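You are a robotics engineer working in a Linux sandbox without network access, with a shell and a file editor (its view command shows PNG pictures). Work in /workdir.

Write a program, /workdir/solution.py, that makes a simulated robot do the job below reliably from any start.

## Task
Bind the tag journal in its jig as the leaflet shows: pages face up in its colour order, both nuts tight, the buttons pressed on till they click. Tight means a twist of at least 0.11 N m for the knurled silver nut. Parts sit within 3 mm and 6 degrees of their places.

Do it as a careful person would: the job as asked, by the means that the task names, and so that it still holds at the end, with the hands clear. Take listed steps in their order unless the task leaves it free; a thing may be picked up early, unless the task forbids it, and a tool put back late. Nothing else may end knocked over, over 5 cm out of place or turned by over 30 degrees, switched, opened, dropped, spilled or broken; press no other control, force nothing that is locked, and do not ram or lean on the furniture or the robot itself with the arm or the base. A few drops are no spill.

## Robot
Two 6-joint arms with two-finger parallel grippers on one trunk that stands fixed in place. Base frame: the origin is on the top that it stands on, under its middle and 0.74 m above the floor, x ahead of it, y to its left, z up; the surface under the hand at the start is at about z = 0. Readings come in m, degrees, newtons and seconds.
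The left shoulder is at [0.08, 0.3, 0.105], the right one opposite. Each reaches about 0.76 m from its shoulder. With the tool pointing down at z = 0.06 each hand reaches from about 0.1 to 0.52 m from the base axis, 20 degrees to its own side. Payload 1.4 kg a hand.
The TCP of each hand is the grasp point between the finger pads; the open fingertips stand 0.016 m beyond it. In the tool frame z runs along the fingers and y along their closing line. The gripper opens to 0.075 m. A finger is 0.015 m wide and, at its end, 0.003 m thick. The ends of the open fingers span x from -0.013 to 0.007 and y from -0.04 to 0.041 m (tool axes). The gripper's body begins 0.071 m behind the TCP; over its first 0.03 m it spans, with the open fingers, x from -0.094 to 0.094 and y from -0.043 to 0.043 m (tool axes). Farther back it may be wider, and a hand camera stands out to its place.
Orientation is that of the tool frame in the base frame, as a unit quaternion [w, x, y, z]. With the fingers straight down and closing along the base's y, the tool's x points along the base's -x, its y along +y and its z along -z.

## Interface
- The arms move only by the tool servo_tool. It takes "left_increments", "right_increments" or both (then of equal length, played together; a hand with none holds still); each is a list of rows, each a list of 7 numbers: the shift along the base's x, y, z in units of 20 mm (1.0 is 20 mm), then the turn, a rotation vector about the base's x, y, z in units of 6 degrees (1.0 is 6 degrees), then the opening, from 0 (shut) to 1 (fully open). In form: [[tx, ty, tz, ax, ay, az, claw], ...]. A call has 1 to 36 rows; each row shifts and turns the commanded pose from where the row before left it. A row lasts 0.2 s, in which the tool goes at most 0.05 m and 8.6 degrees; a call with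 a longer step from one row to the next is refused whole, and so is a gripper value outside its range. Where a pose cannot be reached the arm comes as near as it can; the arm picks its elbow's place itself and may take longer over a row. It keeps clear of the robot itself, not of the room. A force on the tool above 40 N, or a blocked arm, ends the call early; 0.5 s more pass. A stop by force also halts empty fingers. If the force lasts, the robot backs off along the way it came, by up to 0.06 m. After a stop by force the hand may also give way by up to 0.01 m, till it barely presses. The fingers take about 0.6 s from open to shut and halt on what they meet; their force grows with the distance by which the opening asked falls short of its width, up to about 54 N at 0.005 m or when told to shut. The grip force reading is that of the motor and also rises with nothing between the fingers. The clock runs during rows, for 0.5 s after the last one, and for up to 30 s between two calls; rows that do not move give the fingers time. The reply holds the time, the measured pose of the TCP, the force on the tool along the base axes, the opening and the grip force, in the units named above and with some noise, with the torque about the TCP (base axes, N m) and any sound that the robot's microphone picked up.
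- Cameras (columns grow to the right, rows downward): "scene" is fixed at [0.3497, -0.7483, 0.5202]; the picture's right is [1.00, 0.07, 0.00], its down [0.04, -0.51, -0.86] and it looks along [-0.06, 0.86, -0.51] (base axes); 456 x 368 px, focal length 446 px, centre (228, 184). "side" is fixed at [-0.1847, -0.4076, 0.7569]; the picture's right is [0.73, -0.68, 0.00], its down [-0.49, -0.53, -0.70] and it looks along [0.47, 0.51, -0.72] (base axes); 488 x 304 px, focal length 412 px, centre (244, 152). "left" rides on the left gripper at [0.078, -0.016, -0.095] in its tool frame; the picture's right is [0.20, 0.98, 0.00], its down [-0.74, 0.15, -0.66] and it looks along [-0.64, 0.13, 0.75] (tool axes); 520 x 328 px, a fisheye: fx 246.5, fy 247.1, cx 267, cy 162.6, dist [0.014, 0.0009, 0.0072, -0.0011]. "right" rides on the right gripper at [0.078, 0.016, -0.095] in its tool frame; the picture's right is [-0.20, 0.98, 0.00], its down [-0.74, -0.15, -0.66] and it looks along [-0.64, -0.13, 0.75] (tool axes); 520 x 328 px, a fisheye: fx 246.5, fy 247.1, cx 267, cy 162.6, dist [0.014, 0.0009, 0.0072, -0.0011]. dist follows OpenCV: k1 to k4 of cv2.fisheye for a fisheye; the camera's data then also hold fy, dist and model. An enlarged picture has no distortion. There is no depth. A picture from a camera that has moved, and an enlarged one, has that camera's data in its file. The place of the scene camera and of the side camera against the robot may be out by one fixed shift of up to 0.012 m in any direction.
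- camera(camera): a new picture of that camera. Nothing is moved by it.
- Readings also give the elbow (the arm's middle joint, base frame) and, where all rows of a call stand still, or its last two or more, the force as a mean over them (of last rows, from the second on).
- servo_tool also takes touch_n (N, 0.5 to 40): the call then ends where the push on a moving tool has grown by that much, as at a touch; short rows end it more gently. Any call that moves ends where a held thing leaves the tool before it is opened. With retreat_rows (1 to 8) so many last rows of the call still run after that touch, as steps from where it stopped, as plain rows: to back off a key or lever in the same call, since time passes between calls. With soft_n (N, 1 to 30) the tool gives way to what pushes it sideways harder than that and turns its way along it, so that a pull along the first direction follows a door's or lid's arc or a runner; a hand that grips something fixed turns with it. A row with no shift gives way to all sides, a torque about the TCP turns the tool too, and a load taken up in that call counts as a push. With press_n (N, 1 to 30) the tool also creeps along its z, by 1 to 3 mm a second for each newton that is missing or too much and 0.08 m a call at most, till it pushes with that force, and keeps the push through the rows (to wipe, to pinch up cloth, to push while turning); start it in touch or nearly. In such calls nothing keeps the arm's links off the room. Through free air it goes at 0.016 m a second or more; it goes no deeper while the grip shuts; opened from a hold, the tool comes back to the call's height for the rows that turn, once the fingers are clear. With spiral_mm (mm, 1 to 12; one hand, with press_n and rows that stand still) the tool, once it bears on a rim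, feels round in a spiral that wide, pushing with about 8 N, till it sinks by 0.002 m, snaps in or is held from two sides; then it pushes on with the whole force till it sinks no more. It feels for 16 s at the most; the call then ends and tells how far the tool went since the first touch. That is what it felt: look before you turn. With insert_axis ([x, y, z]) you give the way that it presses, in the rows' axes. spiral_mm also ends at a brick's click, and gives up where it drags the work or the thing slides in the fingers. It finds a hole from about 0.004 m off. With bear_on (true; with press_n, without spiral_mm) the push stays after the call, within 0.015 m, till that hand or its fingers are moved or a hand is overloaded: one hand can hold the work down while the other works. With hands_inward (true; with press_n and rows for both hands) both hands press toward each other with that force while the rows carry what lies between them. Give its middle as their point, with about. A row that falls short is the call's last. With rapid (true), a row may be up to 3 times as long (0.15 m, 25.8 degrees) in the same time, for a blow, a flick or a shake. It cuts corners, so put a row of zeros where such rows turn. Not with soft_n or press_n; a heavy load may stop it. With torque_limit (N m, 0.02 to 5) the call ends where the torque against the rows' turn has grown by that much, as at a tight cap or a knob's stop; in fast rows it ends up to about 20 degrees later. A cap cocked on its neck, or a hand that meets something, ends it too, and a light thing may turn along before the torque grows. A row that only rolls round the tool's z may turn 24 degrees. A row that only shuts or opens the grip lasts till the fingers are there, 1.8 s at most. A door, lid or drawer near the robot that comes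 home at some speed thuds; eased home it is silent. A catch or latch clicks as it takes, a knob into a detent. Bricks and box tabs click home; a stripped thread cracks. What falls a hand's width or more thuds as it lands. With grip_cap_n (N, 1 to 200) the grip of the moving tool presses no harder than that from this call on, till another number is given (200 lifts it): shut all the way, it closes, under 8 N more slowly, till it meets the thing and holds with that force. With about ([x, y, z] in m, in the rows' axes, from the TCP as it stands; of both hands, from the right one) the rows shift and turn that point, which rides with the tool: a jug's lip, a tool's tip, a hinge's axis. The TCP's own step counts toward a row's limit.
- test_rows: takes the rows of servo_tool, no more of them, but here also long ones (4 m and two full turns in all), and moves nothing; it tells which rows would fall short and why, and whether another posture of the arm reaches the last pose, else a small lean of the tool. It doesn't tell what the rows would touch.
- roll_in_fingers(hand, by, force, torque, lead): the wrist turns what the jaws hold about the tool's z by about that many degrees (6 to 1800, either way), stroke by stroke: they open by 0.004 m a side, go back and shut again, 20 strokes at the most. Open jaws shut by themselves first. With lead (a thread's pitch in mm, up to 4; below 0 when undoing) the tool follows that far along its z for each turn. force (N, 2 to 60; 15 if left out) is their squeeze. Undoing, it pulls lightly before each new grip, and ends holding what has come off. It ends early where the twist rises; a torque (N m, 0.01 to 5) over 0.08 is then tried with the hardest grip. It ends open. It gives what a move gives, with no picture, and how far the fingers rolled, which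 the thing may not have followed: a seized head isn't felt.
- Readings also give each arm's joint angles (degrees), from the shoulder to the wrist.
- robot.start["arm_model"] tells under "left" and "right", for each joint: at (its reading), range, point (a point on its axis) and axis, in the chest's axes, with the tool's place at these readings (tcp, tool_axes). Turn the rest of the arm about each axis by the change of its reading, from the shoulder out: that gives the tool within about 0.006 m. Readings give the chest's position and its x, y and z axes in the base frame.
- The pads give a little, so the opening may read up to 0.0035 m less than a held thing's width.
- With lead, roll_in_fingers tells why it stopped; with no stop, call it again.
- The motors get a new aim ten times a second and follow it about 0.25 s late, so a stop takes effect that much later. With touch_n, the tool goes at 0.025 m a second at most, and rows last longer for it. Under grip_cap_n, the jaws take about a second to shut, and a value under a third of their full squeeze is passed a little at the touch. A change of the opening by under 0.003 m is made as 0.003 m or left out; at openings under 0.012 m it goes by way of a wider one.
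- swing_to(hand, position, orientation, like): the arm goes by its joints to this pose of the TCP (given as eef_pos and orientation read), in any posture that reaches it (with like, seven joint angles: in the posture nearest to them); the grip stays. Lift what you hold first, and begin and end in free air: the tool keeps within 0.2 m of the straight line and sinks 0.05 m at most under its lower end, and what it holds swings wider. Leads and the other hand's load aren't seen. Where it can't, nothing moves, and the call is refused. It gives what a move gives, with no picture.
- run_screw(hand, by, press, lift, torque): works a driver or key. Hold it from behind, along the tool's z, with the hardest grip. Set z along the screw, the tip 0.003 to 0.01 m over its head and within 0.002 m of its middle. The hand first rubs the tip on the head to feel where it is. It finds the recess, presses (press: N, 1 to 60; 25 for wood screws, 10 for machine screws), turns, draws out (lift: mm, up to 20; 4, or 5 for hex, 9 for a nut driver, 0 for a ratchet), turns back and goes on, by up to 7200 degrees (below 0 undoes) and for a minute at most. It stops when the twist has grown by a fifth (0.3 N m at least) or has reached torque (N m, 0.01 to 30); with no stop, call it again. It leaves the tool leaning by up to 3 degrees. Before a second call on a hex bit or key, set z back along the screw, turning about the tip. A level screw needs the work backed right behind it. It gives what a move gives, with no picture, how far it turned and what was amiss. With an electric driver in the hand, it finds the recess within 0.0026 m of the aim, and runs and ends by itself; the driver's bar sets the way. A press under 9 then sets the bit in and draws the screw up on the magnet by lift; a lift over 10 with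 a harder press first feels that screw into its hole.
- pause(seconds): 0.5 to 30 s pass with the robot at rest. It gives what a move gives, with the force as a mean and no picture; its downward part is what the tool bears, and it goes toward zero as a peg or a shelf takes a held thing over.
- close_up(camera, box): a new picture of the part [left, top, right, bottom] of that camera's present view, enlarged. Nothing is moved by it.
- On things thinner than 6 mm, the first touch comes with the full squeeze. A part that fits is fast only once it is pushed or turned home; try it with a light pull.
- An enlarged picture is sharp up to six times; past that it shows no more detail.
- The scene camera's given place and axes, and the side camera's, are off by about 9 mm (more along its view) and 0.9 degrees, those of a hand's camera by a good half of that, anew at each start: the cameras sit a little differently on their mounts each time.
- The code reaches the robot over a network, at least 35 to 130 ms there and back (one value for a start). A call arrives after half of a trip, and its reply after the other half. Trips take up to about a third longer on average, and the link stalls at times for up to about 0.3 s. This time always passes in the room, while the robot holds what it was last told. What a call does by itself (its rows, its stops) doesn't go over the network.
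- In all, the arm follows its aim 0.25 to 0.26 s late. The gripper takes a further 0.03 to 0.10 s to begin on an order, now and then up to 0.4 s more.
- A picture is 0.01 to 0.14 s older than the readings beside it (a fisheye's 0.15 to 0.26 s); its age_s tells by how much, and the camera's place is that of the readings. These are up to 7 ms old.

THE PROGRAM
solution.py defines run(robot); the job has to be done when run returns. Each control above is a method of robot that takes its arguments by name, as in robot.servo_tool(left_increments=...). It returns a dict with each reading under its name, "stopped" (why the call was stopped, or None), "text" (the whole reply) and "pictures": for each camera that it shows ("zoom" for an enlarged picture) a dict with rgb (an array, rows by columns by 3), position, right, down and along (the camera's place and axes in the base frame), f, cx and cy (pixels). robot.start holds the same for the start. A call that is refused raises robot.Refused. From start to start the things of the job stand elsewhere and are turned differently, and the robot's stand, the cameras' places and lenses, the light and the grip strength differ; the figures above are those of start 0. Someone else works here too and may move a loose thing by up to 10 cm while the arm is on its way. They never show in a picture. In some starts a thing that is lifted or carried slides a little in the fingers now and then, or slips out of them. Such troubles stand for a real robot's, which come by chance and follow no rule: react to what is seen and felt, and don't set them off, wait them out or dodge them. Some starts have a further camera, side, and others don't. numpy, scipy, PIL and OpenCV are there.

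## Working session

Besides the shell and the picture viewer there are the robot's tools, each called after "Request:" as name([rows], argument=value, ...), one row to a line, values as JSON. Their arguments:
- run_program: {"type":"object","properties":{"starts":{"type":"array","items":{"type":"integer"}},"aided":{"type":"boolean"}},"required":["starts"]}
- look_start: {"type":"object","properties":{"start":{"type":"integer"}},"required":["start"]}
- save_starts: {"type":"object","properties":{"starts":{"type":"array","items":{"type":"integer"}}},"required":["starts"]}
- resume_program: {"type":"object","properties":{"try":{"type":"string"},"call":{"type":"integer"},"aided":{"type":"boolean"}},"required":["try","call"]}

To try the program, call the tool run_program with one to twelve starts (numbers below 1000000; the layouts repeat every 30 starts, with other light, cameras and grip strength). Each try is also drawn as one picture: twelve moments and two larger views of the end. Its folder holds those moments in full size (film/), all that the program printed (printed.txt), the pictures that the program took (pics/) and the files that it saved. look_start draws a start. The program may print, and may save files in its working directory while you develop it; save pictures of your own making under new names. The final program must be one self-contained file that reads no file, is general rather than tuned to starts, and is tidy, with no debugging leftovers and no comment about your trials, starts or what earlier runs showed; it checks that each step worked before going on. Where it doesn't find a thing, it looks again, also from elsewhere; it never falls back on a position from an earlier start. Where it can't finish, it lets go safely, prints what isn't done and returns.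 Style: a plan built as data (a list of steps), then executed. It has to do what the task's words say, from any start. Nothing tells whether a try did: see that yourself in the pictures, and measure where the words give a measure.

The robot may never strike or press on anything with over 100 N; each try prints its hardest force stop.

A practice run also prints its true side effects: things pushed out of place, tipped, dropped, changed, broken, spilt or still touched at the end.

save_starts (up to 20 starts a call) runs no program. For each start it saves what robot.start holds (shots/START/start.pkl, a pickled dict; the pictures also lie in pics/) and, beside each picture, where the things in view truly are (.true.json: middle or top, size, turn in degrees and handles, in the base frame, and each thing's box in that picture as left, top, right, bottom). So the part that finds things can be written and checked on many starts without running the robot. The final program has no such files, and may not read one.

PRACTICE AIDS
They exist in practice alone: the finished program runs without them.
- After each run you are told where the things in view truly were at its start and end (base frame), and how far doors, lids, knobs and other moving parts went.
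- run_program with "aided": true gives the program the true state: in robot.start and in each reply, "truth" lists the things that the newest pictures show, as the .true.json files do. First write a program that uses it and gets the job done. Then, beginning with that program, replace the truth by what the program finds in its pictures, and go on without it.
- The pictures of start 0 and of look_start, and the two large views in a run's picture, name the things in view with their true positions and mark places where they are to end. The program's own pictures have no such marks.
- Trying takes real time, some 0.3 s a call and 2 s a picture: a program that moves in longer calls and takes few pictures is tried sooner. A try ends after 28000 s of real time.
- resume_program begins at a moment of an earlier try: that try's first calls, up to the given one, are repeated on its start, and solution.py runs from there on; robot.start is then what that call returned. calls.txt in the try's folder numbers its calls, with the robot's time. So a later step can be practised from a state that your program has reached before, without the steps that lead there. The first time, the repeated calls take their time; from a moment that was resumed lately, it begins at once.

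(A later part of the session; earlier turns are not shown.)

```bash
cd /workdir && cat src/f_bench.py
```

```text
# ---------------------------------------------------------------- the things on the bench

class Thing:
    """Something that has been seen. Its pose is kept in the tool's frame while an arm holds it."""

    def __init__(self, name, shape, local=np.eye(4), holder=None):
        self.name, self.shape, self.local, self.holder = name, shape, local, holder
        self.levelled = self.fitted = False

    def correct(self, step):
        self.local = nudged(self.local, step)

    @property
    def kind(self):
        return PARTS[self.name].kind

    @property
    def round(self):
        return self.shape.symmetry == 0

    @property
    def loose(self):
        return not (self.holder or self.fitted)

    @property
    def pose(self):
        return self.holder.tool @ self.local if self.holder else self.local

    @property
    def middle(self):
        return apply(self.pose, self.shape.middle)

    @property
    def corners(self):
        return apply(self.pose, self.shape.corners)

    def slopes(self):
        if not self.holder:
            return [(self, np.eye(6))]
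        return self.holder.geometry.slopes(self.pose[:3, 3]) + [(self, rotated(self.holder.tool[:3, :3]))]

    def gap(self, points):
        """How far the points are from the thing's outline, seen from above it."""
        flat, corners = apply(inverse(self.pose), points)[..., :2], self.shape.corners[:, :2]
        return np.linalg.norm(flat - flat.clip(corners.min(0), corners.max(0)), axis=-1)


# How far a thing may have moved since it was last seen: not at all, or hardly, a little and much.
UNMOVED = [np.zeros((6, 6))]
MOVED = [spread(0.15 * MM, 0.3 * DEG), spread(1.5 * MM, 3 * DEG), spread(4 * MM, 10 * DEG)]


class Bench:
    """Keeps track of the parts with the hands' cameras."""

    def __init__(self, robot):
        self.belief = Belief()
        self.arms = [Arm(robot, side, self.belief) for side in ("left", "right")]
        self.things, self.stands, self.lost, self.fingers = [], [], {}, {}
        for arm in self.arms:
            self.fingers[arm] = Thing("fingers", fingers_shape(FULL_OPENING), holder=arm)
            self.belief.renew(self.fingers[arm], spread(0.2 * MM, 0.3 * DEG))

    def named(self, name):
        return [thing for thing in self.things if thing.name == name]

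    @property
    def jig(self):
        return self.named("jig")[0]

    def park(self, arm):
        if arm.tool[1, 3] * arm.sense < 0.42 or arm.tool[2, 3] < 0.11:
            arm.travel(pose((0.27, 0.46 * arm.sense, 0.125), hand_down(120 * DEG * arm.sense)))

    def make_way_for(self, arm):
        self.park(self.arms[arm is self.arms[0]])

    # -------- bookkeeping

    def add(self, name, T, covariance, arm):
        """Notes a part that the arm's camera sees at the pose T."""
        thing = Thing(name, PARTS[name].kind.shape, T)
        self.things.append(thing)
        self.belief.renew(thing, covariance)
        self.belief.recast(thing, thing.slopes() + arm.geometry.camera_slopes(T[:3, 3]))
        return thing

    def forget(self, thing):
        self.hand_over(thing, None)
        self.lost[thing.name] = thing.middle
        self.things.remove(thing)
        self.belief.drop(thing)

    def hand_over(self, thing, holder):
        """From now on the thing goes with that arm's tool, or, with None, stays where it is."""
        T, slopes = thing.pose, thing.slopes()
        if thing.holder:
            thing.holder.held = None
        if holder:
            holder.held = thing
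            slopes = through(rotated(holder.tool[:3, :3].T),
                             slopes + through(-np.eye(6), holder.geometry.slopes(T[:3, 3])))
        thing.holder, thing.local, thing.levelled = holder, inverse(holder.tool) @ T if holder else T, False
        self.belief.recast(thing, slopes)

    def attach(self, thing, base, place, covariance):
        """From now on the thing is taken to sit at that place on the base, give or take."""
        thing.local, thing.fitted = base.pose @ place, True
        self.belief.renew(thing, covariance)
        self.belief.recast(thing, thing.slopes() + through(carried(base.pose[:3, :3] @ place[:3, 3]), base.slopes()))

    def unsettle(self, thing, covariance):
        self.belief.renew(thing, covariance, kept=1.0)

    # -------- measuring

    def view(self, arm, picture, subject=None):
        blockers = [(fingers_shape(arm.reading("opening")), arm.tool)]
        blockers += [(thing.shape, thing.pose) for thing in self.things if thing is not subject and not thing.loose]
        if not subject or subject.name not in ("jig", "posts"):
            blockers += [(JIG.shape, jig.pose) for jig in self.named("jig")]
        return View(picture, arm.geometry.camera, blockers)

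    def zoom(self, arm, points, margin=8):
        """An enlarged picture of the part of the camera's view in which the points lie."""
        pixels = arm.lens.project(apply(inverse(arm.geometry.camera), points)).clip(20, arm.lens.size - 20)
        middle, half = (pixels.min(0) + pixels.max(0)) / 2, np.maximum(np.ptp(pixels, axis=0) / 2 + margin, 36)
        return arm.picture(np.clip([middle - half, middle + half], 0, arm.lens.size).astype(int).ravel().tolist())

    def observe(self, arm, picture, thing, moves=UNMOVED, least=0.62, share=0.1):
        """Learns from the thing's edges in the picture. Tells if it is there; None if it is out of view."""
        view, place = self.view(arm, picture, thing), thing.pose[:3, 3]
        slopes = thing.slopes() + through(-np.eye(6), arm.geometry.camera_slopes(place))
        sight = place - view.eye
        pixel = np.linalg.norm(sight) / picture.focal[0]
        floor = spread(0.1 * MM + 0.7 * pixel, 2.5 * DEG) if thing.round else spread(0.06 * MM + 0.25 * pixel, 0.1 * DEG)
        floor[:3, :3] += np.outer(sight, sight) * (0.001 + np.sqrt(floor[0, 0]) / np.ptp(thing.shape.corners[:, 1])) ** 2
        best, top_merit = None, 0.0
        for rank, move in enumerate(moves):
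            sighting = view.fit(thing.shape, thing.pose, 2 * (self.belief.doubt(slopes) + floor + move))
            if sighting is None or sighting.share < share:
                if rank == 0:
                    return None
                continue
            share = max(share, 0.7 * sighting.share)
            sizes, ways = np.linalg.eigh(sighting.information)
            root = (ways * np.sqrt(sizes.clip(1e-3))).T
            residual = root @ between(thing.pose, sighting.pose) + np.linalg.solve(root.T, sighting.pull)
            noise = np.eye(6) + root @ floor @ root.T
            surprise = self.belief.surprise(through(root, slopes), residual, noise + root @ move @ root.T)
            merit = sighting.quality - 0.04 * rank - 0.003 * surprise
            if sighting.quality > least + 0.05 * rank and surprise < 50 and merit > top_merit:
                best, top_merit = (rank, through(root, slopes), residual, noise), merit
            if top_merit > 0.88 and surprise < 15:
                break
        if best is None:
            return False
        self.unsettle(thing, moves[best[0]])
        self.belief.learn(*best[1:])
        if thing.loose and (best[0] or not thing.levelled):
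            self._level(thing)
        return True

    def _level(self, thing):
        """Takes the thing to lie flat on one of the bench's levels, once only one of them suits it."""
        slopes, noise = [(thing, np.eye(6)[2:5])], spread(0.4 * MM, 0.15 * DEG)[2:5, 2:5]
        levels = [JIG_TOP] if thing.name == "jig" else [TABLE_TOP, BOARD_TOP] + [STAND_TOP] * (not thing.round)
        residuals = [np.r_[level - thing.pose[2, 3], np.cross(thing.pose[:3, 2], EZ)[:2]] for level in levels]
        surprises = np.array([self.belief.surprise(slopes, residual, noise) for residual in residuals])
        thing.levelled = surprises.min() < 12 and np.sum(surprises < surprises.min() + 12) == 1
        if thing.levelled:
            self.belief.learn(slopes, residuals[surprises.argmin()], noise)

    def look(self, arm):
        """A wide picture, from which the fingers and the flat things near by are measured again."""
        picture = arm.picture()
        if arm.claw == 1:
            self.observe(arm, picture, self.fingers[arm], least=0.8, share=0.35)
        for thing in self.things:
            if thing.loose and not thing.round and np.linalg.norm(thing.middle - picture.read[:3, 3]) < 0.33:
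                self.observe(arm, picture, thing, least=0.8, share=0.6)
        return picture

    def check(self, arm, thing):
        """Looks closely at a thing and tells whether it is there; follows it if it has moved a little."""
        return bool(self.observe(arm, self.zoom(arm, thing.corners, margin=14), thing, MOVED))


# ---------------------------------------------------------------- searching

# Places from which an arm looks round: x, y to its own side, heading of the camera's side, lean.
FIRST_LOOKS = [(0.30, 0.24, 90, 0), (0.30, 0.11, 90, 0), (0.27, -0.01, 90, 10), (0.17, 0.13, 170, 0),
               (0.30, 0.37, 90, 0)]
FURTHER_LOOKS = [(0.30, 0.40, 180, 0), (0.28, 0.43, 270, 0), (0.26, 0.55, 270, 0), (0.40, 0.45, 180, 0),
                 (0.42, 0.28, 150, 0), (0.40, 0.10, 120, 0), (0.24, 0.22, 180, 0), (0.20, 0.02, 150, 0),
                 (0.14, 0.10, 30, 0), (0.16, 0.50, 240, 0), (0.36, 0.58, 210, 0)]
LOOK_HEIGHT = 0.12


def lookout(arm, x, y, heading, lean):
    return pose((x, y * arm.sense, LOOK_HEIGHT), hand_down(heading * DEG * arm.sense, lean * DEG))


def small_guesses(kinds, spot, eye, depth_doubt):
    """Attempts for round parts seen at a spot: lying flat, there or beside it, or else aslant or on their side."""
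    flat = [(kind, spot, EZ * yaw * DEG) for kind in kinds for yaw in ((0,) if kind is NUT else (0, 10, 20))]
    beside = [(kind, spot + (x, y, 0), vector) for kind, _, vector in flat for x, y in ring(0, 0, 0.45 * kind.width, 5)]
    tipped = [(kind, spot, (x, y, 0)) for kind in kinds
              for tilt, count in (((40, 8), (88, 12)) if kind is NUT else ((22, 8),))
              for x, y in ring(0, 0, tilt * DEG, count)]
    along = np.r_[spot - eye, 0, 0, 0] * depth_doubt
    return [([(kind, pose(place, turn(vector)) @ pose(-kind.shape.middle)) for kind, place, vector in attitudes],
             spread(4 * MM, np.array(angles) * DEG) + np.outer(along, along))
            for attitudes, angles in ((flat, (5, 5, 3)), (beside, (5, 5, 3)), (tipped, (12, 12, 12)))]


def own_colour(view, kind, T):
    """The colour that a part at T shows. From the side only a nut is known, by the gleam of its facets."""
    eye = apply(inverse(T), view.eye)
    if not kind.shape.sidelong(eye):
        return view.colour(apply(T, kind.face * (1, 1, eye[2] > 0)))
    side = np.array([[(x, y, z) for z in (3, 5.5, 8)] for x, y in ring(0, 0, 8, 48) if unit(eye[:2]) @ (x, y) > 3])
    shades = sampled(view.picture.rgb, view.project(apply(T, side * MM))).astype(float)
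    striped = shades.mean(1).std(0).mean() > 20 + 4 * shades.std(1).mean()
    return np.median(shades, axis=(0, 1)) if kind is NUT and striped else None


def recognise(view, attempts, names):
    """Name, pose and covariance of the part that fits best in the first attempt in which one fits.

    An attempt is a list of (kind, pose) guesses and their covariance.
    """
    for guesses, covariance in attempts:
        found = []
        for kind, T in guesses:
            sighting = view.fit(kind.shape, T, covariance)
            if sighting and sighting.share > 0.55:
                needed = 0.68 if kind.shape.sidelong(apply(inverse(sighting.pose), view.eye)) else 0.76
                colour = own_colour(view, kind, sighting.pose) if sighting.quality > needed else None
                found += [(sighting.quality, name, sighting.pose, covariance / 4) for name in names
                          if PARTS[name].kind is kind and colour is not None and looks_like(name, colour)]
        if found:
            return max(found, key=lambda entry: entry[0])[1:]
    return None


class Scout:
    """Finds the parts that are missing."""

    def __init__(self, bench):
        self.bench, self.dead_ends = bench, []

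    def missing(self):
        return [name for name, part in PARTS.items() if len(self.bench.named(name)) < part.count]

    def _taken(self, place, family, thorough):
        """Whether a known thing accounts for what is seen at a place; a lost one may lie on top of others."""
        if thorough:
            return any(thing.kind in family and (thing.loose or thing.round)
                       and np.linalg.norm(thing.middle - place) < 14 * MM for thing in self.bench.things)
        return any(thing.gap(place) < 4 * MM for thing in self.bench.things if not thing.holder)

    def _identify(self, arm, attempts):
        """Enlarges a spot and notes the missing part that is there, if there is one."""
        picture = self.bench.zoom(arm, np.vstack([apply(T, kind.shape.corners) for kind, T in attempts[0][0]]))
        best = recognise(self.bench.view(arm, picture), attempts, self.missing())
        if best:
            self.bench.observe(arm, picture, self.bench.add(*best, arm))
        return best is not None

    def _seek_flat(self, arm, picture, family, kinds, thorough):
        tilt = 7 if thorough else 2
        covariance = spread(np.array([3, 3, 7]) * MM, np.array([tilt, tilt, 3]) * DEG)
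        view, hints, middle = self.bench.view(arm, picture), [], kinds[0].shape.middle
        for level in JIG_TOP + np.array([0, 18, 36] if thorough else [0]) * MM:
            for T in view.flat_candidates(kinds[0], level):
                if np.linalg.norm(apply(T, middle) - view.eye) < 0.35 and not self._taken(apply(T, middle), family, thorough):
                    hints += [view.fit(kind.shape, T, covariance) for kind in kinds]
        hints = [hint for hint in hints if hint and hint.share > 0.6 and hint.quality > 0.7]
        tried = []
        for hint in sorted(hints, key=lambda hint: -hint.quality):
            T = arm.geometry.camera @ inverse(view.camera) @ hint.pose
            fresh = not any(within(T, other, 2 * MM, 3 * DEG) for other in tried)
            wanted = any(PARTS[name].kind in kinds for name in self.missing())
            if fresh and wanted and len(tried) < 8 and not self._taken(apply(T, middle), family, thorough):
                self._identify(arm, [([(kind, T) for kind in kinds], covariance)])
                tried.append(T)

    def _seek_small(self, arm, picture, family, kinds, thorough):
        view = self.bench.view(arm, picture)
        spots = [spot for spot in view.small_candidates(BOARD_TOP + 3 * MM)
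                 if np.linalg.norm(spot - view.eye) < 0.3 and not self._taken(spot, family, thorough)
                 and sum(np.linalg.norm(spot - tried) < 12 * MM for tried in self.dead_ends) < 3]
        spots.sort(key=lambda spot: any(shape.distance(apply(inverse(T), spot)) < 10 * MM for shape, T in self.bench.stands))
        for spot in spots[:8 if thorough else 5]:
            attempts = small_guesses(kinds, spot, view.eye, 0.08 if thorough else 0.03)
            wanted = any(PARTS[name].kind in kinds for name in self.missing())
            if wanted and not self._taken(spot, family, thorough) and not self._identify(arm, attempts):
                self.dead_ends.append(spot)

    def _seek_on_posts(self, arm):
        """Tries whether a missing flat part hangs on the posts or leans on their tips."""
        kinds = {PARTS[name].kind for name in self.missing()} & {PAGE, COVER, SPACER, BAR}
        for jig in self.bench.named("jig"):
            guesses = [(kind, jig.pose @ pose(EZ * height * MM, turn(-EY * pitch * DEG))) for kind in kinds
                       for height in (THREAD_FOOT - 2, POST_HEIGHT) for pitch in (0, 7, 14, 21)]
            if guesses and np.linalg.norm(jig.pose[:3, 3] - arm.tool[:3, 3]) < 0.16:
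                self._identify(arm, [(guesses, spread(3 * MM, 4 * DEG))])

    def _seek(self, arm, T, thorough=False):
        """Looks for all that is missing, with the tool at T."""
        self.bench.make_way_for(arm)
        arm.travel(T)
        arm.open()
        picture = self.bench.look(arm)
        if thorough:
            self._seek_on_posts(arm)
        for method, family in ((self._seek_flat, [JIG]), (self._seek_flat, [PAGE]), (self._seek_flat, [COVER]),
                               (self._seek_flat, [SPACER, BAR]), (self._seek_small, [NUT, SMALL_BUTTON, LARGE_BUTTON])):
            kinds = [kind for kind in family if any(PARTS[name].kind is kind for name in self.missing())]
            if kinds:
                method(arm, picture, family, kinds, thorough)

    def survey(self):
        bench = self.bench
        for arm, place in itertools.product(bench.arms, FIRST_LOOKS):
            self._seek(arm, lookout(arm, *place))
        for arm, place in itertools.product(bench.arms[::-1], FURTHER_LOOKS):
            if self.missing():
                self._seek(arm, lookout(arm, *place))
        self.find("jig").shape = FRAME
        bench.stands = [(TAG_STANDS if thing.shape.symmetry == 1 else STRIP_STAND, raised(thing.pose, STAND_TOP - thing.pose[2, 3]))
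                        for thing in bench.things if not thing.round and thing.name != "jig" and thing.pose[2, 3] > JIG_TOP]

    def _lookouts(self, place):
        """Arms and poses from which to search: round the place first, then everywhere."""
        general = [(arm, lookout(arm, *spot)) for arm in self.bench.arms for spot in FIRST_LOOKS + FURTHER_LOOKS]
        if place is None:
            return general
        near = [(arm, arm.above(arm.tool, CLEAR_HEIGHT)) for arm in self.bench.arms
                if np.linalg.norm(arm.tool[:2, 3] - place[:2]) < 0.1]
        arm = self.bench.arms[int(place[1] < 0)]
        foot = arm.chain.points[0]
        for angle, back in ((0, 40), (85, 80), (-85, 80), (0, 130), (0, -50)):
            rotation = hand_down(arm.easy_heading(place) + angle * DEG)
            span = (place + rotation[:, 0] * back * MM - foot)[:2]
            position = foot[:2] + unit(span) * np.clip(np.linalg.norm(span), 0.18, 0.42)
            if position[0] > 0.14:
                near.append((arm, pose((*position, LOOK_HEIGHT), rotation)))
        return near + sorted(general, key=lambda entry: np.linalg.norm(apply(entry[1], -0.06 * EX) - place))

    def find(self, name):
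        """A loose part of that name; one that has strayed from its stand comes first."""
        self.dead_ends = []
        for arm, T in self._lookouts(self.bench.lost.get(name)):
            if name in self.missing():
                self._seek(arm, T, thorough=True)
        known = [thing for thing in self.bench.named(name) if thing.loose]
        if not known:
            raise Trouble(f"no {name} is to be seen")
        return min(known, key=lambda thing: (thing.levelled and thing.pose[2, 3] > JIG_TOP, -thing.pose[1, 3]))
```

```bash
cd /workdir && cat src/g_reach.py
```

```text
# ---------------------------------------------------------------- choosing arm and grasp

# start: the tool's pose on the thing where it lies
Route = namedtuple("Route", "cost arm start opening")
NO_ROUTE = Route(np.inf, None, None, None)
DETOUR_COST, MISHAP_COST = 45, 20


def symmetries(kind):
    """The moves that leave a part looking as it did."""
    count = kind.shape.symmetry or 24
    turns = [flat_pose(0, 0, 0, 2 * np.pi * k / count) for k in range(count)]
    return turns + [T @ swung(kind.shape.middle, EY * np.pi) for T in turns if kind is NUT]


def grasps(thing, T):
    """(cost, the tool's pose in the thing's frame) for the ways to hold a thing that lies at T."""
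    found = []
    for lean in np.arange(-125, 126, 5) * DEG if thing.round else np.arange(-20, 36, 5) * DEG:
        if thing.round:
            pad = thing.shape.middle + EZ * min(abs(lean) / (30 * DEG), 1) * 2 * MM
            found.append((0, pose(pad, hand_down(np.arctan2(T[2, 1], T[2, 0]), lean)) @ pose((-MM, 0, -13.5 * MM))))
            continue
        below = ((0 if thing.kind is BAR else 1.5) + 3 * abs(lean) if T[2, 3] > JIG_TOP else 1) * MM
        for heading, offset in itertools.product((0, np.pi), (0, 12, 25, 50) if thing.shape.symmetry == 1 else (0,)):
            rotation = hand_down(heading, lean)
            x, z = -offset * MM - rotation[0] @ (MM, 0, 13 * MM), -below - (FINGERTIPS @ rotation[2]).min()
            found.append((offset + 5 * (heading == 0), pose((x, 0, z), rotation)))
    return found


def slant(T):
    """The angle, in degrees, between the tool and straight down."""
    return np.arccos(np.clip(-T[2, 2], -1, 1)) / DEG


@lru_cache
def hand_points(*openings):
    """Points on the hand with each of the openings, and the room that is wanted round each point."""
    shapes = [fingers_shape(opening) for opening in openings]
    points = np.vstack([shape.samples[::2, :3] for shape in shapes] + [shape.corners for shape in shapes]
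                       + [np.array(block((50, 100), (-45, 0, 45), [-71])) * MM])
    return points, 3 * MM + 0.25 * (16 * MM - points[:, 2])


class Planner:
    """Weighs the ways to pick a thing up and set it down, by reach, lean and room for the hand."""

    def __init__(self, bench):
        self.bench, self.mishaps = bench, []

    def _obstacles(self, subject):
        jig = self.bench.jig
        return ([(LEAFLET, jig.pose), (POSTS, jig.pose)] + self.bench.stands
                + [(thing.shape, thing.pose) for thing in self.bench.things if thing is not subject])

    @staticmethod
    def _clearance(points, solids):
        return np.min([shape.distance(apply(inverse(T), points)) for shape, T in solids], axis=0)

    def cost(self, arm, T, thing, opening, lift):
        """Of having the hand round the thing at T, and that much higher. Infinite where it cannot be."""
        steepest, least_slack = (50, 2.5) if thing.holder else (42, 6)
        if slant(T) > steepest or (slack := min(arm.slack(T), arm.slack(raised(T, lift))) / DEG) < least_slack:
            return np.inf
        points, room = hand_points(thing.kind.width, opening)
        solids = self._obstacles(thing) + [(TABLE, np.eye(4)), (BOARD, self.bench.jig.pose)]
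        crowding = (1 - self._clearance(apply(raised(T, 4 * MM), points), solids) / room).clip(0).max()
        strain = 0.5 * max(0, 25 - slack) + max(0, 10 - slack)
        return slant(T) + strain + 80 * crowding ** 2 if crowding < 1.1 else np.inf

    def placing(self, arm, thing, grasp, seat, lift, tipping=False):
        """The cost and the thing's pose for the easiest way to bring it to the seat with that grasp.

        With tipping, a round part may be let go aslant, to fall upright by itself.
        """
        best = np.inf, None
        for angle in (0, 15, -15, 30, -30) if tipping and thing.round else (0,):
            for symmetry in symmetries(thing.kind) if 2 * abs(angle) < best[0] else []:
                T = seat @ symmetry @ swung(thing.shape.middle, grasp[:3, 1] * angle * DEG)
                T = raised(T, seat[2, 3] - apply(T, thing.shape.corners)[:, 2].min()) if angle else T
                cost = 2 * abs(angle) + self.cost(arm, T @ grasp, thing, thing.kind.width + 10 * MM, lift)
                if cost < best[0]:
                    best = cost, T
        return best

    def _route(self, thing, T, seat, lift, tipping=False):
        """The easiest way for one arm to bring the thing from the pose T to the seat."""
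        best = NO_ROUTE
        openings = [(0, thing.kind.width + 18 * MM), (8, thing.kind.width + 8 * MM)]
        for extra, grasp in sorted(grasps(thing, T), key=lambda entry: entry[0] + 2 * slant(entry[1])):
            starts = [T @ symmetry @ grasp for symmetry in symmetries(thing.kind)]
            for arm in self.bench.arms:
                if extra + min(map(slant, starts)) + 1.5 * min(slant(grasp), 180 - slant(grasp)) >= best.cost:
                    continue
                known = extra + 1.5 * self.placing(arm, thing, grasp, seat, lift, tipping)[0]
                for (narrow, opening), start in itertools.product(openings, starts):
                    if known + narrow + slant(start) < best.cost - 0.5:
                        cost = known + narrow + self.cost(arm, start, thing, opening, 30 * MM)
                        cost += MISHAP_COST * sum(within(start, mishap, 15 * MM, 17 * DEG) for mishap in self.mishaps)
                        best = min(best, Route(cost, arm, start, opening), key=lambda route: route.cost)
        return best

    def rests(self, thing):
        """Poses at which the thing can be set down for a while, the best for both arms first."""
        bench = self.bench
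        if not thing.round:
            others = [other for other in bench.things if other is not thing]
            vacant = [T for shape, T in bench.stands if shape.symmetry == thing.shape.symmetry
                      and all(other.gap(apply(T, thing.kind.face)).min() > 15 * MM for other in others)]
            return sorted(vacant, key=lambda T: np.linalg.norm(T[:2, 3]))
        found, solids = [], self._obstacles(thing)
        for x, y in itertools.product(np.arange(0.13, 0.42, 0.02), np.arange(-0.18, 0.19, 0.03)):
            around = np.c_[np.vstack([ring(x, y, 30 * MM, 12), (x, y)]), np.zeros(13)]
            on_board = self._clearance(around, [(BOARD, bench.jig.pose)]) < 0
            if on_board.all() or not on_board.any():
                place = np.array([x, y, BOARD_TOP if on_board.all() else TABLE_TOP])
                room = min(self._clearance(place + EZ * 2 * MM, solids), 40 * MM)
                found.append((np.hypot(x - 0.25, y) - 10 * room, pose(place)))
        return [T for _, T in sorted(found, key=lambda entry: entry[0])[:4]]

    def way(self, thing, seat, lift):
        """The route that the thing takes next, and the rest that it leads to if not to the seat."""
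        direct = self._route(thing, thing.pose, seat, lift)
        for rest in self.rests(thing) if direct.cost > DETOUR_COST else []:
            if not within(rest, thing.pose, 20 * MM, np.inf) or thing.pose[2, 2] < 0.9:
                first = self._route(thing, thing.pose, rest, 30 * MM, tipping=True)
                if DETOUR_COST + first.cost < direct.cost:
                    if DETOUR_COST + first.cost + self._route(thing, rest, seat, lift).cost < direct.cost:
                        return first, rest
        return direct, None
```

```bash
cd /workdir && cat src/h_job.py; cat src/dev_hooks.py
```

```text
# ---------------------------------------------------------------- the job

PLATE_GRIP = 25                 # N
FLEX = 0.22 * MM                # by which the tool reads too low for each newton that it presses with
WRIST_FRICTION = 0.06           # N m
FIRMEST_PRESS = 34              # N, on a button
SNUG, TIGHT = (0.11, 1), (0.17, 2)      # a nut's twist (N m), and in how many strokes it has to be met
POST_SIDES = {"first": POST_Y * MM, "second": -POST_Y * MM}
AIMS = np.array([(0, 0, 0), (0, 0, 0), (1, 0, 0), (-1, 0, 0), (0, 1, 0), (0, -1, 0),
                 (1, 1, 0), (-1, -1, 0), (1, -1, 0), (-1, 1, 0)]) * 1.2 * MM


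class Binder:
    """Carries out the steps of the plan. Each step raises Trouble unless it is seen or felt to have worked."""

    def __init__(self, robot):
        self.bench = Bench(robot)
        self.scout, self.planner = Scout(self.bench), Planner(self.bench)
        self.posts, self.stud = Thing("posts", POSTS), Thing("stud", STUD)
        self.pile, self.nuts = 0.0, {}

    # -------- fetching

    def _take(self, thing, route):
        """Picks the thing up. False if it turns out to lie elsewhere than the route was made for."""
        bench, arm, planned = self.bench, route.arm, thing.pose

        def goal(height):
            if thing.round:
                return shifted(route.start, thing.middle - apply(planned, thing.shape.middle) + EZ * height)
            return raised(thing.pose @ inverse(planned) @ route.start, height)

        def still_there():
            if not bench.check(arm, thing):
                bench.forget(thing)
                return False
            return within(goal(0), route.start, 6 * MM, 8 * DEG) and thing.pose[:3, 2] @ planned[:3, 2] > np.cos(8 * DEG)

        bench.make_way_for(arm)
        arm.travel(goal(55 * MM))
        arm.open(route.opening)
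        bench.look(arm)
        if not still_there():
            return False
        arm.glide(goal(np.ptp(thing.corners[:, 2]) + 8 * MM))
        if not still_there():
            return False
        arm.glide(goal(2 * MM), speed=2 * CREEP)
        if not still_there():
            return False
        arm.glide(goal(0), speed=CREEP)
        before = arm.tool
        arm.grip(HARDEST_GRIP if thing.round else PLATE_GRIP)
        if not arm.grips(thing):
            raise Trouble(f"the fingers did not close on the {thing.name}")
        bench.hand_over(thing, arm)
        bench.unsettle(thing, spread(np.array([0.5, 1.5, 0.4]) * MM + np.abs((inverse(before) @ arm.tool)[:3, 3]), 0.7 * DEG))
        arm.glide(raised(arm.tool, 28 * MM))
        if not bench.check(arm, thing):
            raise Trouble(f"the {thing.name} does not sit in the fingers as it should")
        return True

    def _release(self, arm):
        thing = arm.held
        self.bench.hand_over(thing, None)
        arm.open(thing.kind.width + 10 * MM)
        arm.glide(raised(arm.tool, 25 * MM))

    def _put_down(self, arm, rests):
        thing = arm.held
        poses = (self.planner.placing(arm, thing, inverse(thing.local), rest, 30 * MM, tipping=True)[1] for rest in rests)
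        T = next((T for T in poses if T is not None), None)
        if T is None:
            raise Trouble(f"there is nowhere to put the {thing.name} down")
        floor = apply(T, thing.shape.corners)[:, 2].min() if thing.round else BOARD_TOP
        arm.travel(raised(T, 20 * MM) @ inverse(thing.local))
        self.bench.check(arm, thing)
        goal = arm.above(raised(T, 0.5 * MM) @ inverse(thing.local), floor)
        arm.glide(raised(goal, 5 * MM))
        arm.glide(goal, speed=CREEP)
        self._release(arm)
        thing.local = nudged(thing.local, np.r_[0, 0, 0, righting(thing.pose[:3, 2])])
        if thing.pose[2, 2] < 0:
            thing.local = thing.local @ swung(thing.shape.middle, EY * np.pi)
        self.bench.unsettle(thing, MOVED[1])
        if not self.bench.check(arm, thing):
            self.bench.forget(thing)

    def _fetch(self, name, seat, lift):
        """Returns an arm that holds a part of that name and can bring it to the seat from that much higher."""
        for _ in range(8):
            thing = self.scout.find(name)
            route, rest = self.planner.way(thing, seat, lift)
            if route is NO_ROUTE:
                self.bench.forget(thing)
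                raise Trouble(f"no arm can bring the {name} from where it lies")
            try:
                if not self._take(thing, route):
                    continue
            except Trouble:
                self.planner.mishaps.append(route.start)
                raise
            if rest is None:
                return route.arm
            self._put_down(route.arm, [rest])
        raise Trouble(f"the {name} could not be taken")

    # -------- setting a part on posts or on a stud

    def _sight(self, arm, pins, thing):
        """Measures the jig, the pins and the thing that goes on them in one picture."""
        bench, jig = self.bench, self.bench.jig
        if pins is self.posts:
            scene = apply(jig.pose, np.array(block((-20, 23), (-42, 42), (0, POST_HEIGHT))) * MM)
        else:
            scene = apply(pins.pose, np.array(block((-20, 20), (-28, 28), [0])) * MM)
        near_end = thing.corners[thing.shape.corners[:, 0] > -20 * MM]
        picture = bench.zoom(arm, np.vstack([scene, near_end, apply(thing.pose, -8 * MM * EX)]))
        if thing.fitted:
            bench.observe(arm, picture, thing, [spread(np.array([0.15, 0.15, 0.3]) * MM, 0.2 * DEG)])
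        elif not bench.observe(arm, picture, thing, MOVED) and not bench.check(arm, thing):
            raise Trouble(f"the {thing.name} has shifted in the fingers")
        if pins is self.posts:
            bench.observe(arm, picture, jig, share=0.05)
        else:
            bench.observe(arm, picture, bench.named("red cover")[0])
        bench.observe(arm, picture, pins, share=0.12 if pins is self.posts else 0.6)

    def _sinks(self, arm, goal):
        """Lowers the part past the pins' tips, where it is at the goal, and tells whether it went on."""
        idle = arm.thrust
        for _ in range(7):
            arm.push(goal, 2.5 * MM)
            force = arm.thrust - idle
            if goal[2, 3] - arm.tool[2, 3] - FLEX * max(force, 0) > 3.5 * MM:
                return True
            if force > 9:
                break
        return False

    def _slip_on(self, arm, pins, seat, tips):
        """Starts the held part on the pins. Seat and the tips' height are in the pins' frame.

        Returns the part's pose on its seat, turned as suits the arm.
        """
        thing, rise = arm.held, tips - seat[2, 3]
        T = self.planner.placing(arm, thing, inverse(thing.local), pins.pose @ seat, rise + 10 * MM)[1]
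        if T is None:
            raise Trouble(f"the {thing.name} sits awkwardly in the fingers")
        seat, clicks = inverse(pins.pose) @ T, arm.clicks

        def goal(height, shift=0.0):
            return shifted(pins.pose @ raised(seat, rise + height) @ inverse(thing.local), shift)

        if thing.round:
            aside = -unit(goal(0)[:3, 0] * (1, 1, 0)) * thing.kind.width * 0.7
        else:
            aside = -pins.pose[:3, 0] * (30 if goal(0)[:3, 0] @ pins.pose[:3, 0] > 0 else 50) * MM
        arm.travel(goal(14 * MM, aside))
        for aim in AIMS:
            self._sight(arm, pins, thing)
            for height in (9, 5, 3):
                arm.glide(goal(height * MM, aim), speed=SLOW if height == 9 else CREEP)
                self._sight(arm, pins, thing)
            if self._sinks(arm, goal(0, aim)) or arm.clicks > clicks:
                return seat
            arm.glide(goal(10 * MM, aim), goal(12 * MM, aside))
            self.bench.unsettle(pins, spread(np.array([0.4, 0.4, 0]) * MM, np.array([0, 0, 0.4]) * DEG))
        raise Trouble(f"the {thing.name} does not go on")

    def _lower(self, arm, seat):
        """Takes a plate down the posts to just above its seat.

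        Where it catches on the step at the foot of their thread, it is lifted a little and tried again.
        """
        def goal(height, shift=0.0):
            return shifted(raised(seat, height - self.pile) @ inverse(arm.held.local), shift)

        for aim in np.vstack([AIMS / 2, AIMS[::-1]]):
            arm.follow([goal((THREAD_FOOT - 5.5) * MM, aim)], 2 * SLOW)
            if arm.tool[2, 3] < goal(max((THREAD_FOOT - 2) * MM, self.pile + 2 * MM))[2, 3]:
                break
            arm.glide(goal((THREAD_FOOT + 5) * MM))
        else:
            raise Trouble(f"the {arm.held.name} sticks on the posts")
        arm.follow([arm.above(goal(self.pile + 1.5 * MM), seat[2, 3] + MM)], 4 * CREEP)

    def _expect_posts(self):
        play = spread(np.array([0.5, 0.5, 0.1]) * MM, np.array([0.1, 0.1, 0.5]) * DEG)
        self.bench.attach(self.posts, self.bench.jig, np.eye(4), play)

    def _confirm(self, arm, thing, pins, seat):
        """Makes sure that a part that has been let go lies on its seat."""
        allowed = (3.5 * MM, 12 * DEG) if thing.round else (2 * MM, 4 * DEG)
        for _ in range(2):
            self.bench.attach(thing, pins, seat, spread(0.8 * MM, 1 * DEG))
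            if self.bench.check(arm, thing) and within(pins.pose @ seat, thing.pose, *allowed):
                return
            arm.glide(raised(arm.tool, 25 * MM))
        self.bench.forget(thing)
        raise Trouble(f"the {thing.name} is not seen in its place")

    # -------- the steps

    def survey(self):
        self.scout.survey()

    def thread(self, name):
        self._expect_posts()
        seat, tips = pose(EZ * self.pile), POST_HEIGHT * MM
        thing = self.scout.find(name)
        if any(within(self.posts.pose @ seat @ T, thing.pose, 3 * MM, 4 * DEG) for T in symmetries(thing.kind)):
            thing.fitted = True
        else:
            arm = self._fetch(name, raised(self.posts.pose @ seat, 3 * MM), tips - self.pile + 10 * MM)
            thing = arm.held
            seat = raised(self._slip_on(arm, self.posts, raised(seat, 3 * MM), tips), -3 * MM)
            self._lower(arm, self.posts.pose @ seat)
            self._release(arm)
            self._confirm(arm, thing, self.posts, seat)
        self.pile += thing.kind.height

    def set_nut(self, side):
        self._expect_posts()
        seat = pose((0, POST_SIDES[side], (POST_HEIGHT - 6) * MM))
        arm = self._fetch("nut", self.posts.pose @ seat, 20 * MM)
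        nut = arm.held
        self._slip_on(arm, self.posts, seat, POST_HEIGHT * MM)
        self._release(arm)
        self._confirm(arm, nut, self.posts, seat)
        self.nuts[side] = nut

    def _stroke(self, place):
        """The arm that can roll farthest at a place, and the headings of its clockwise stroke."""
        strokes = []
        for arm in self.bench.arms:
            headings = arm.easy_heading(place) + np.arange(104, -105, -8) * DEG
            runs = itertools.groupby(headings, lambda heading: arm.slack(pose(place, hand_down(heading))) > 8 * DEG)
            strokes += [(arm, list(run)) for reachable, run in runs if reachable]
        if not strokes:
            raise Trouble("no arm can turn the nut")
        return max(strokes, key=lambda stroke: len(stroke[1]) - np.linalg.norm(place - stroke[0].chain.points[0]))

    def tighten(self, side, twist, strokes):
        nut, opening = self.nuts[side], NUT.width + 13 * MM
        self._expect_posts()
        self.bench.attach(nut, self.posts, pose((0, POST_SIDES[side], self.pile + MM)),
                          spread(np.array([0.2, 0.2, 1.5]) * MM, DEG))
        height = self.posts.pose[2, 3] + self.pile + 20 * MM
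        arm, headings = self._stroke(np.r_[nut.middle[:2], height])

        def goal(heading):
            return pose((*nut.middle[:2], height), hand_down(heading))

        self.bench.make_way_for(arm)
        arm.travel(raised(goal(headings[0]), 22 * MM))
        arm.open(opening)
        self._sight(arm, self.posts, nut)
        arm.glide(goal(headings[0]), speed=3 * CREEP)
        for _ in range(int(4500 * DEG / (headings[0] - headings[-1]))):
            self._sight(arm, self.posts, nut)
            arm.glide(goal(headings[0]), speed=CREEP)
            arm.grip(HARDEST_GRIP)
            if not arm.grips(nut):
                raise Trouble("the fingers did not close on the nut")
            as_gripped = pose(((inverse(goal(headings[0])) @ arm.tool)[0, 3], 0, 1.5 * MM))
            turned = arm.follow([goal(heading) @ as_gripped for heading in headings], torque_limit=twist)
            strokes -= not turned or arm.twist > twist + WRIST_FRICTION
            arm.open(opening)
            if strokes == 0:
                arm.glide(raised(arm.tool, 25 * MM))
                return
            self._sight(arm, self.posts, nut)
            here = np.argmin([np.linalg.norm(between(goal(heading), arm.tool)[3:]) for heading in headings])
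            arm.glide(*[goal(heading) for heading in headings[here::-1]])
        raise Trouble("the nut does not get tight")

    def press_on(self, name):
        bench, cover = self.bench, self.bench.named("red cover")[0]
        bench.unsettle(cover, spread(np.array([0.5, 0.5, 0.3]) * MM, np.array([0.2, 0.2, 1.5]) * DEG))
        bench.attach(self.stud, cover, pose((STUD_X[name] * MM, 0, COVER.height)), spread(np.array([0.5, 0.5, 0.1]) * MM, 0))
        arm = self._fetch(name, self.stud.pose, 20 * MM)
        button, clicks = arm.held, arm.clicks
        seat = self._slip_on(arm, self.stud, np.eye(4), STUD_HEIGHT * MM)
        home = self.stud.pose @ seat @ inverse(button.local)
        for _ in range(16):
            if arm.clicks > clicks or arm.thrust > FIRMEST_PRESS:
                break
            arm.push(home, 2 * MM)
        arm.follow([home], 3 * CREEP)
        if arm.clicks == clicks:
            raise Trouble(f"the {name} did not click")
        self._release(arm)
        bench.attach(button, self.stud, seat, MOVED[0])

    # -------- when something goes wrong

    def free_hands(self):
        """Puts down what a hand holds, notes what it has lost, and lifts both hands clear."""
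        for arm in self.bench.arms:
            if arm.held and arm.reading("opening") < arm.held.kind.width / 2:
                self.bench.forget(arm.held)
            if arm.held:
                self._put_down(arm, self.planner.rests(arm.held))
            elif arm.claw == 0:
                arm.open(arm.reading("opening") + 10 * MM)
            arm.travel(arm.above(arm.tool, CLEAR_HEIGHT))

    def withdraw(self):
        self.free_hands()
        for arm in self.bench.arms:
            self.bench.park(arm)
            arm.open()

    def achieves(self, step):
        for attempt in range(5):
            try:
                if attempt:
                    self.free_hands()
                step.action(self, *step.arguments)
                return True
            except Trouble as trouble:
                print(f"{step.title}: {trouble}")
        return False


Step = namedtuple("Step", "title action arguments", defaults=[()])
PAGE_ORDER = ["black", "pink", "cream", "teal", "yellow", "purple"]
LAYERS = [name for colour in PAGE_ORDER for name in (f"{colour} page", "spacer")] + ["red cover", "brass bar"]
PLAN = ([Step("find the parts", Binder.survey)]
        + [Step(f"thread the {name} on the posts", Binder.thread, [name]) for name in LAYERS]
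        + [Step("set on the first nut", Binder.set_nut, ["first"]),
           Step("run the first nut down", Binder.tighten, ["first", *SNUG]),
           Step("set on the second nut", Binder.set_nut, ["second"]),
           Step("tighten the second nut", Binder.tighten, ["second", *TIGHT]),
           Step("tighten the first nut", Binder.tighten, ["first", *TIGHT])]
        + [Step(f"press on the {name}", Binder.press_on, [name]) for name in STUD_X])
LAST_STEP = Step("take the hands away", Binder.withdraw)


def run(robot):
    binder = Binder(robot)
    undone = list(itertools.dropwhile(binder.achieves, PLAN))
    if not binder.achieves(LAST_STEP):
        undone.append(LAST_STEP)
    print("Not done: " + "; ".join(step.title for step in undone) if undone else "The journal is bound.")

# dev only: tracing by wrapping
import traceback, builtins
np.set_printoptions(suppress=True, linewidth=200, precision=1, floatmode='fixed')
DEV = dict(rec=None, fits=[], lines=[], last=None, sur=[])
def say(*a):
    DEV['lines'].append(f"[{len(DEV['rec'].log)-1}] " + ' '.join(map(str, a)))
def print(*a):
    builtins.print(*a); say('PRINT', *a)
def mmdeg(s): return np.asarray(s) / np.repeat([MM, DEG], 3)
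def wrap(cls, name, after=None, before=None):
    if not hasattr(cls, name): return
    f = getattr(cls, name)
    def g(self, *a, **k):
        pre = before(self, *a, **k) if before else None
        try: r = f(self, *a, **k)
        except Trouble as e:
            say('TROUBLE in', name, e); raise
        if after: after(self, r, pre, *a, **k)
        return r
    setattr(cls, name, g)
def _fit(v, s, pre, shape, start, cov):
    DEV['fits'].append(s)
    if s is not None and (v.picture.dist is None or s.quality > .7):
        sm, _ = v._visible(shape, s.pose)
        DEV['rec'].note(px=v.project(apply(s.pose, sm[:, :3])).astype(np.float16), sure=sm[:, 7] > 0, q=s.quality)
wrap(View, 'fit', _fit)
def _sur(b, r, pre, slopes, res, noise):
    if len(res) == 6: DEV['sur'].append(round(r))
wrap(Belief, 'surprise', _sur)
TRUE = {'spacer': 'spacer', 'nut': 'nut', 'red cover': 'red front', 'brass bar': 'brass'}
def true_of(thing, reply=None):
    r = reply or DEV['rec'].log[-1][2]; key = TRUE.get(thing.name, thing.name.replace(' page', ' tag'))
    c = [t for t in r.get('truth', []) if key in t['name']]
    if not c: return ''
    t = min(c, key=lambda t: np.linalg.norm(t['centre'] - thing.middle))
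    return f"T{np.round((t['centre'] - thing.middle) / MM).astype(int).tolist()} y{t['yaw']:.0f} t{t['tilt']:.0f}".replace(', ', ',')
def _pre(b, arm, picture, thing, *a, **k):
    DEV['fits'], DEV['sur'] = [], []; return thing.pose
def _obs(b, r, pre, arm, picture, thing, *a, **k):
    F = [s for s in DEV['fits'] if s]
    if r is not None or picture.dist is None:
        s = max(F, key=lambda s: s.quality) if F else None
        say('   obs' if picture.dist is None else '     wide', arm.side[0], thing.name, r, *(('q' + '/'.join(f'{s.quality*100:.0f}' for s in F), f'sh{s.share:.2f} chi' + '/'.join(map(str, DEV['sur'])), mmdeg(between(pre, s.pose)), 'at', thing.local[:3, 3] / MM, 'L' * int(thing.levelled), true_of(thing)) if s else ()))
wrap(Bench, 'observe', _obs, _pre)
def _id(b, r, pre, arm, attempts):
    DEV['rec'].log[-1][2]['camera'] = arm.geometry.camera; DEV['rec'].log[-1][2]['guess'] = attempts[0][0][0][1]
    say('  identify', b.bench.things[-1].name if r else None, attempts[0][0][0][1][:3, 3] / MM, sorted([round(float(n['q']), 2) for n in DEV['rec'].log[-1][2].get('notes', [])])[::-1][:3], true_of(b.bench.things[-1]) if r else '')
wrap(Scout, '_identify', _id)
def _servo(a, r, pre, path, **k):
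    extra = [l[:90] for l in a.reply['text'].split('\n') if not l.startswith(('left_', 'right_', 'chest', 'time_s', 'left joints allow', 'right joints allow', 'truth'))]
    say('   servo', a.side[0], len(path), *k.values(), 'tool', a.tool[:3, 3] / MM, 'lag', between(a.aim, a.geometry.read)[:3] / MM, 'F', np.round(a.reply.get(a.side + '_mean force', a.reading('force'))).astype(int), 'Mz', a.reading('moment')[2], 'op', round(a.reading('opening') / MM, 1), a.reading('finger_force'), *extra)
wrap(Arm, '_servo', _servo)
wrap(Planner, 'way', lambda p, r, pre, thing, *a: r[0].arm and say(' WAY', thing.name, thing.middle / MM, thing.pose[:3, 2] * 57, r[0].arm.side, 'cost', round(r[0].cost), 'z', r[0].start[:3, 2] * 57, 'x', r[0].start[:2, 0], 'op', round(r[0].opening / MM), '' if r[1] is None else ('REST', r[1][:3, 3] / MM)))
wrap(Binder, '_sinks', lambda b, r, pre, arm, goal: say(' SINKS', arm.held.name, r, 'from', pre, 'to', between(goal, arm.tool)[:3] / MM), lambda b, arm, goal: between(goal, arm.tool)[:3] / MM)
wrap(Binder, '_confirm', lambda b, r, pre, arm, thing, pins, seat: say(' SEATED', thing.name, mmdeg(between(pins.pose @ seat, thing.pose))))
wrap(Binder, 'achieves', lambda b, r, pre, step: r and step in PLAN and snapshot(b, (1 + [id(s) for s in PLAN].index(id(step)), step.title)), lambda b, step: say('STEP', step.title))
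def dev_run(robot, body):
    rec = DEV['rec'] = Recorder(robot, jpeg=True); t0 = time.process_time()
    try: body(rec)
    except Exception: print(traceback.format_exc()[-700:])
    finally:
        say('cpu', round(time.process_time() - t0)); rec.dump(); open('trace.txt', 'w').write('\n'.join(DEV['lines']) + '\n')
import sys, types, io, base64, zlib
def _module():
    sys.modules.setdefault(__name__, types.ModuleType(__name__)).__dict__.update(globals())
class _Pk(pickle.Pickler):
    def persistent_id(self, o): return 'robot' if isinstance(o, Recorder) else None
class _Un(pickle.Unpickler):
    def persistent_load(self, p): return DEV['rec']
    def find_class(self, m, n): return globals()[n] if isinstance(globals().get(n), type) and globals()[n].__module__ == __name__ else super().find_class(m, n)
def snapshot(b, tag=''):
    _module(); f = io.BytesIO()
    for arm in b.bench.arms: arm.reply = {k: v for k, v in arm.reply.items() if k != 'pictures'}; arm.lens.rgb = None
    _Pk(f).dump(b); n = len(DEV['rec'].log) - 1 + DEV.get('base', 0)
    DEV.setdefault('states', {})[n] = (tag, zlib.compress(f.getvalue())); pickle.dump(DEV['states'], open('states.pkl', 'wb'))
    say('STATE', n, tag)
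def restore():
    DEV['base'] = STATE_CALL
    b = _Un(io.BytesIO(zlib.decompress(base64.b64decode(STATE)))).load()
    for t in b.bench.things:
        t.shape = FRAME if t.name == 'jig' else t.kind.shape
    b.posts.shape, b.stud.shape = POSTS, STUD
    return b
_run = run
def _resume(robot):
    b = restore(); undone = list(itertools.dropwhile(b.achieves, PLAN[STATE_STEP:STATE_END]))
    b.achieves(LAST_STEP); print('undone', [s.title for s in undone])
def run(robot): dev_run(robot, _resume if 'STATE' in globals() else _run)
```

```bash
cd /workdir && ls runs/027_start37 && ./tr.py 27:37 -g "PRINT|TROUBLE|identify (nut|teal button|cream button)" | cut -c1-200 | head -30; ./tr.py 27:37 80..92 | cut -c1-260; cat tr.py; cat show.py
```

```text
calls.txt
film
film.png
log.pkl
pics
printed.txt
solution.py
states.pkl
trace.txt
[17] identify nut [127.2 102.5 6.5] [0.85, 0.85, 0.31] T[-5,-7,-4] y-107 t0
[40] identify nut [181.2 -170.2 6.5] [0.85, 0.85, 0.79] T[2,3,1] y83 t0
[41] identify cream button [351.2 -308.2 6.5] [1.0, 1.0, 1.0] 
[90] PRINT find the parts: the right arm did not get where it was to go
[627] identify nut [140.2 146.4 6.5] [0.98, 0.98, 0.22] T[6,-1,1] y-99 t0
[1026] PRINT press on the teal button: no teal button is to be seen
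[1167] PRINT press on the teal button: no teal button is to be seen
[1311] PRINT press on the teal button: the right arm did not get where it was to go
[1456] PRINT press on the teal button: the right arm did not get where it was to go
[1603] PRINT press on the teal button: the right arm did not get where it was to go
[1605] PRINT Not done: press on the teal button; press on the cream button
[81] servo r 54 tool [158.9 -498.8 122.7] lag [-1.3 1.9 2.4] F [0 -1 2] Mz 0.04 op 75.0 0.0
[83] identify None [162.2 -624.3 7.0] [0.49, 0.47, 0.33] 
[84] identify None [218.2 -624.3 7.0] [0.45, 0.41, 0.4] 
[85] servo r 16 tool [364.9 -586.5 119.2] lag [5.3 -6.8 0.5] F [-7 6 -5] Mz -0.07 op 75.0 0.0
[86] servo r 3 tool [364.9 -586.5 119.2] lag [2.7 -3.4 0.2] F [-6 6 -4] Mz -0.08 op 75.0 0.1
[87] servo r 7 tool [364.0 -583.6 116.5] lag [4.4 -3.9 -2.4] F [6 -6 1] Mz -0.02 op 75.0 0.0
[88] servo r 3 tool [364.0 -583.6 116.5] lag [2.2 -2.0 -1.2] F [5 -5 1] Mz -0.01 op 75.0 0.1
[89] servo r 7 tool [364.7 -583.5 117.1] lag [5.2 -3.8 -1.8] F [3 -3 0] Mz 0.03 op 75.0 0.0
[90] servo r 3 tool [364.7 -583.5 117.1] lag [2.6 -1.9 -0.9] F [3 -4 0] Mz -0.04 op 75.0 0.0
[90] PRINT find the parts: the right arm did not get where it was to go
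[91] servo l 7 tool [268.6 459.0 125.0] lag [-0.1 0.0 0.0] F [0 0 0] Mz -0.02 op 75.0 0.0
[92] servo r 7 tool [365.6 -583.2 115.8] lag [0.8 0.4 -1.4] F [3 -3 0] Mz 0.01 op 75.0 0.1
#!/usr/bin/env python
# tr.py RUN[:start] [lo..hi] [-g regex] [-w width]: a run's trace (default: digest)
import sys,glob,re
a=sys.argv[1:]; r,*s=a[0].split(':'); W=int(a[a.index('-w')+1]) if '-w' in a else 175
for d in sorted(glob.glob(f"runs/{int(r):03d}_start{s[0] if s else '*'}"),key=lambda d:int(d.split('start')[1])):
    try: L=open(d+'/trace.txt').read().split('\n')
    except OSError: print(d,'no trace'); continue
    L=[re.sub(r' +',' ',l).replace('[ ','[') for l in L]
    rng=[t for t in a[1:] if re.fullmatch(r'\d+\.\.\d+',t)]
    if rng or '-g' in a:
        g=a[a.index('-g')+1] if '-g' in a else r'^(?!.* wide )'
        if not s: print('==',d)
        for l in L:
            m=re.match(r'\[(\d+)\]',l)
            if m and (not rng or any(int(t.split('..')[0])<=int(m[1])<=int(t.split('..')[1]) for t in rng)) and re.search(g,l): print(l[:W])
    else:
        c=lambda g:sum(bool(re.search(g,l)) for l in L); steps=[l for l in L if ' STEP ' in l]
        print(f"== {d[5:]} calls {L[-2]} survey {steps[1].split()[0] if len(steps)>1 else '-'} idNone {c('identify None')} miss {c('SINKS.*False')} rests {c('REST')} obsFalse {c('obs .*False')} heard {[re.search('heard: *(.*)',l)[1][:12] for l in L if 'heard' in l]}")
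        last=None
        for l in L:
            t=l.split(' ',1)[-1]
            if ('PRINT' in l or 'Error' in l) and t!=last and 'is bound' not in l: print('   ',l[:W].replace('PRINT ','')); last=t
            m=re.search(r'identify.*T\[(.*)\]',l)
            if m and max(abs(int(v)) for v in m[1].split(','))>25: print('    FALSE?',l[:W])
#!/usr/bin/env python
# show.py RUN idx... [-c cols] [-s scale] [-raw]: pictures of a recorded run with the fits drawn on
from dev import *
a=sys.argv[1:]; opt=lambda k,d:(float(a[a.index(k)+1]) if k in a else d)
run=a[0] if os.path.isdir(a[0]) else (glob.glob(f"runs/{int(a[0].split(':')[0]):03d}_start{a[0].split(':')[1]}") if ':' in a[0] else glob.glob(f'runs/{int(a[0]):03d}_*'))[0]
L=load(run); k=opt('-s',1); ims=[]
for t in a[1:]:
    if t.startswith('-'): break
    lo,hi=(map(int,t.split('..')) if '..' in t else (int(t),int(t)))
    for i in range(lo,min(hi+1,len(L))):
        if not L[i][2]['pictures']: continue
        im=cv2.resize(pic(L[i])['rgb'],None,fx=k,fy=k,interpolation=cv2.INTER_CUBIC if k>1 else cv2.INTER_AREA); N=[n for n in L[i][2].get('notes',[]) if 'px' in n]
        if '-best' in a and N: N=[max(N,key=lambda n:n['q'])]
        if '-raw' not in a:
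            for n in N:
                for (x,y),s in zip((n['px'].astype(float)+.5)*k-.5,n['sure']): cv2.circle(im,(int(x*8),int(y*8)),7,((0,255,0) if n['q']>.7 else (255,0,0)) if s else (0,120,255),-1,cv2.LINE_AA,3)
        ims.append(label(im,f"{i} "+' '.join(f"{n['q']:.2f}" for n in N[:6])))
sheet(ims,int(min(opt('-c',3),len(ims))))
```

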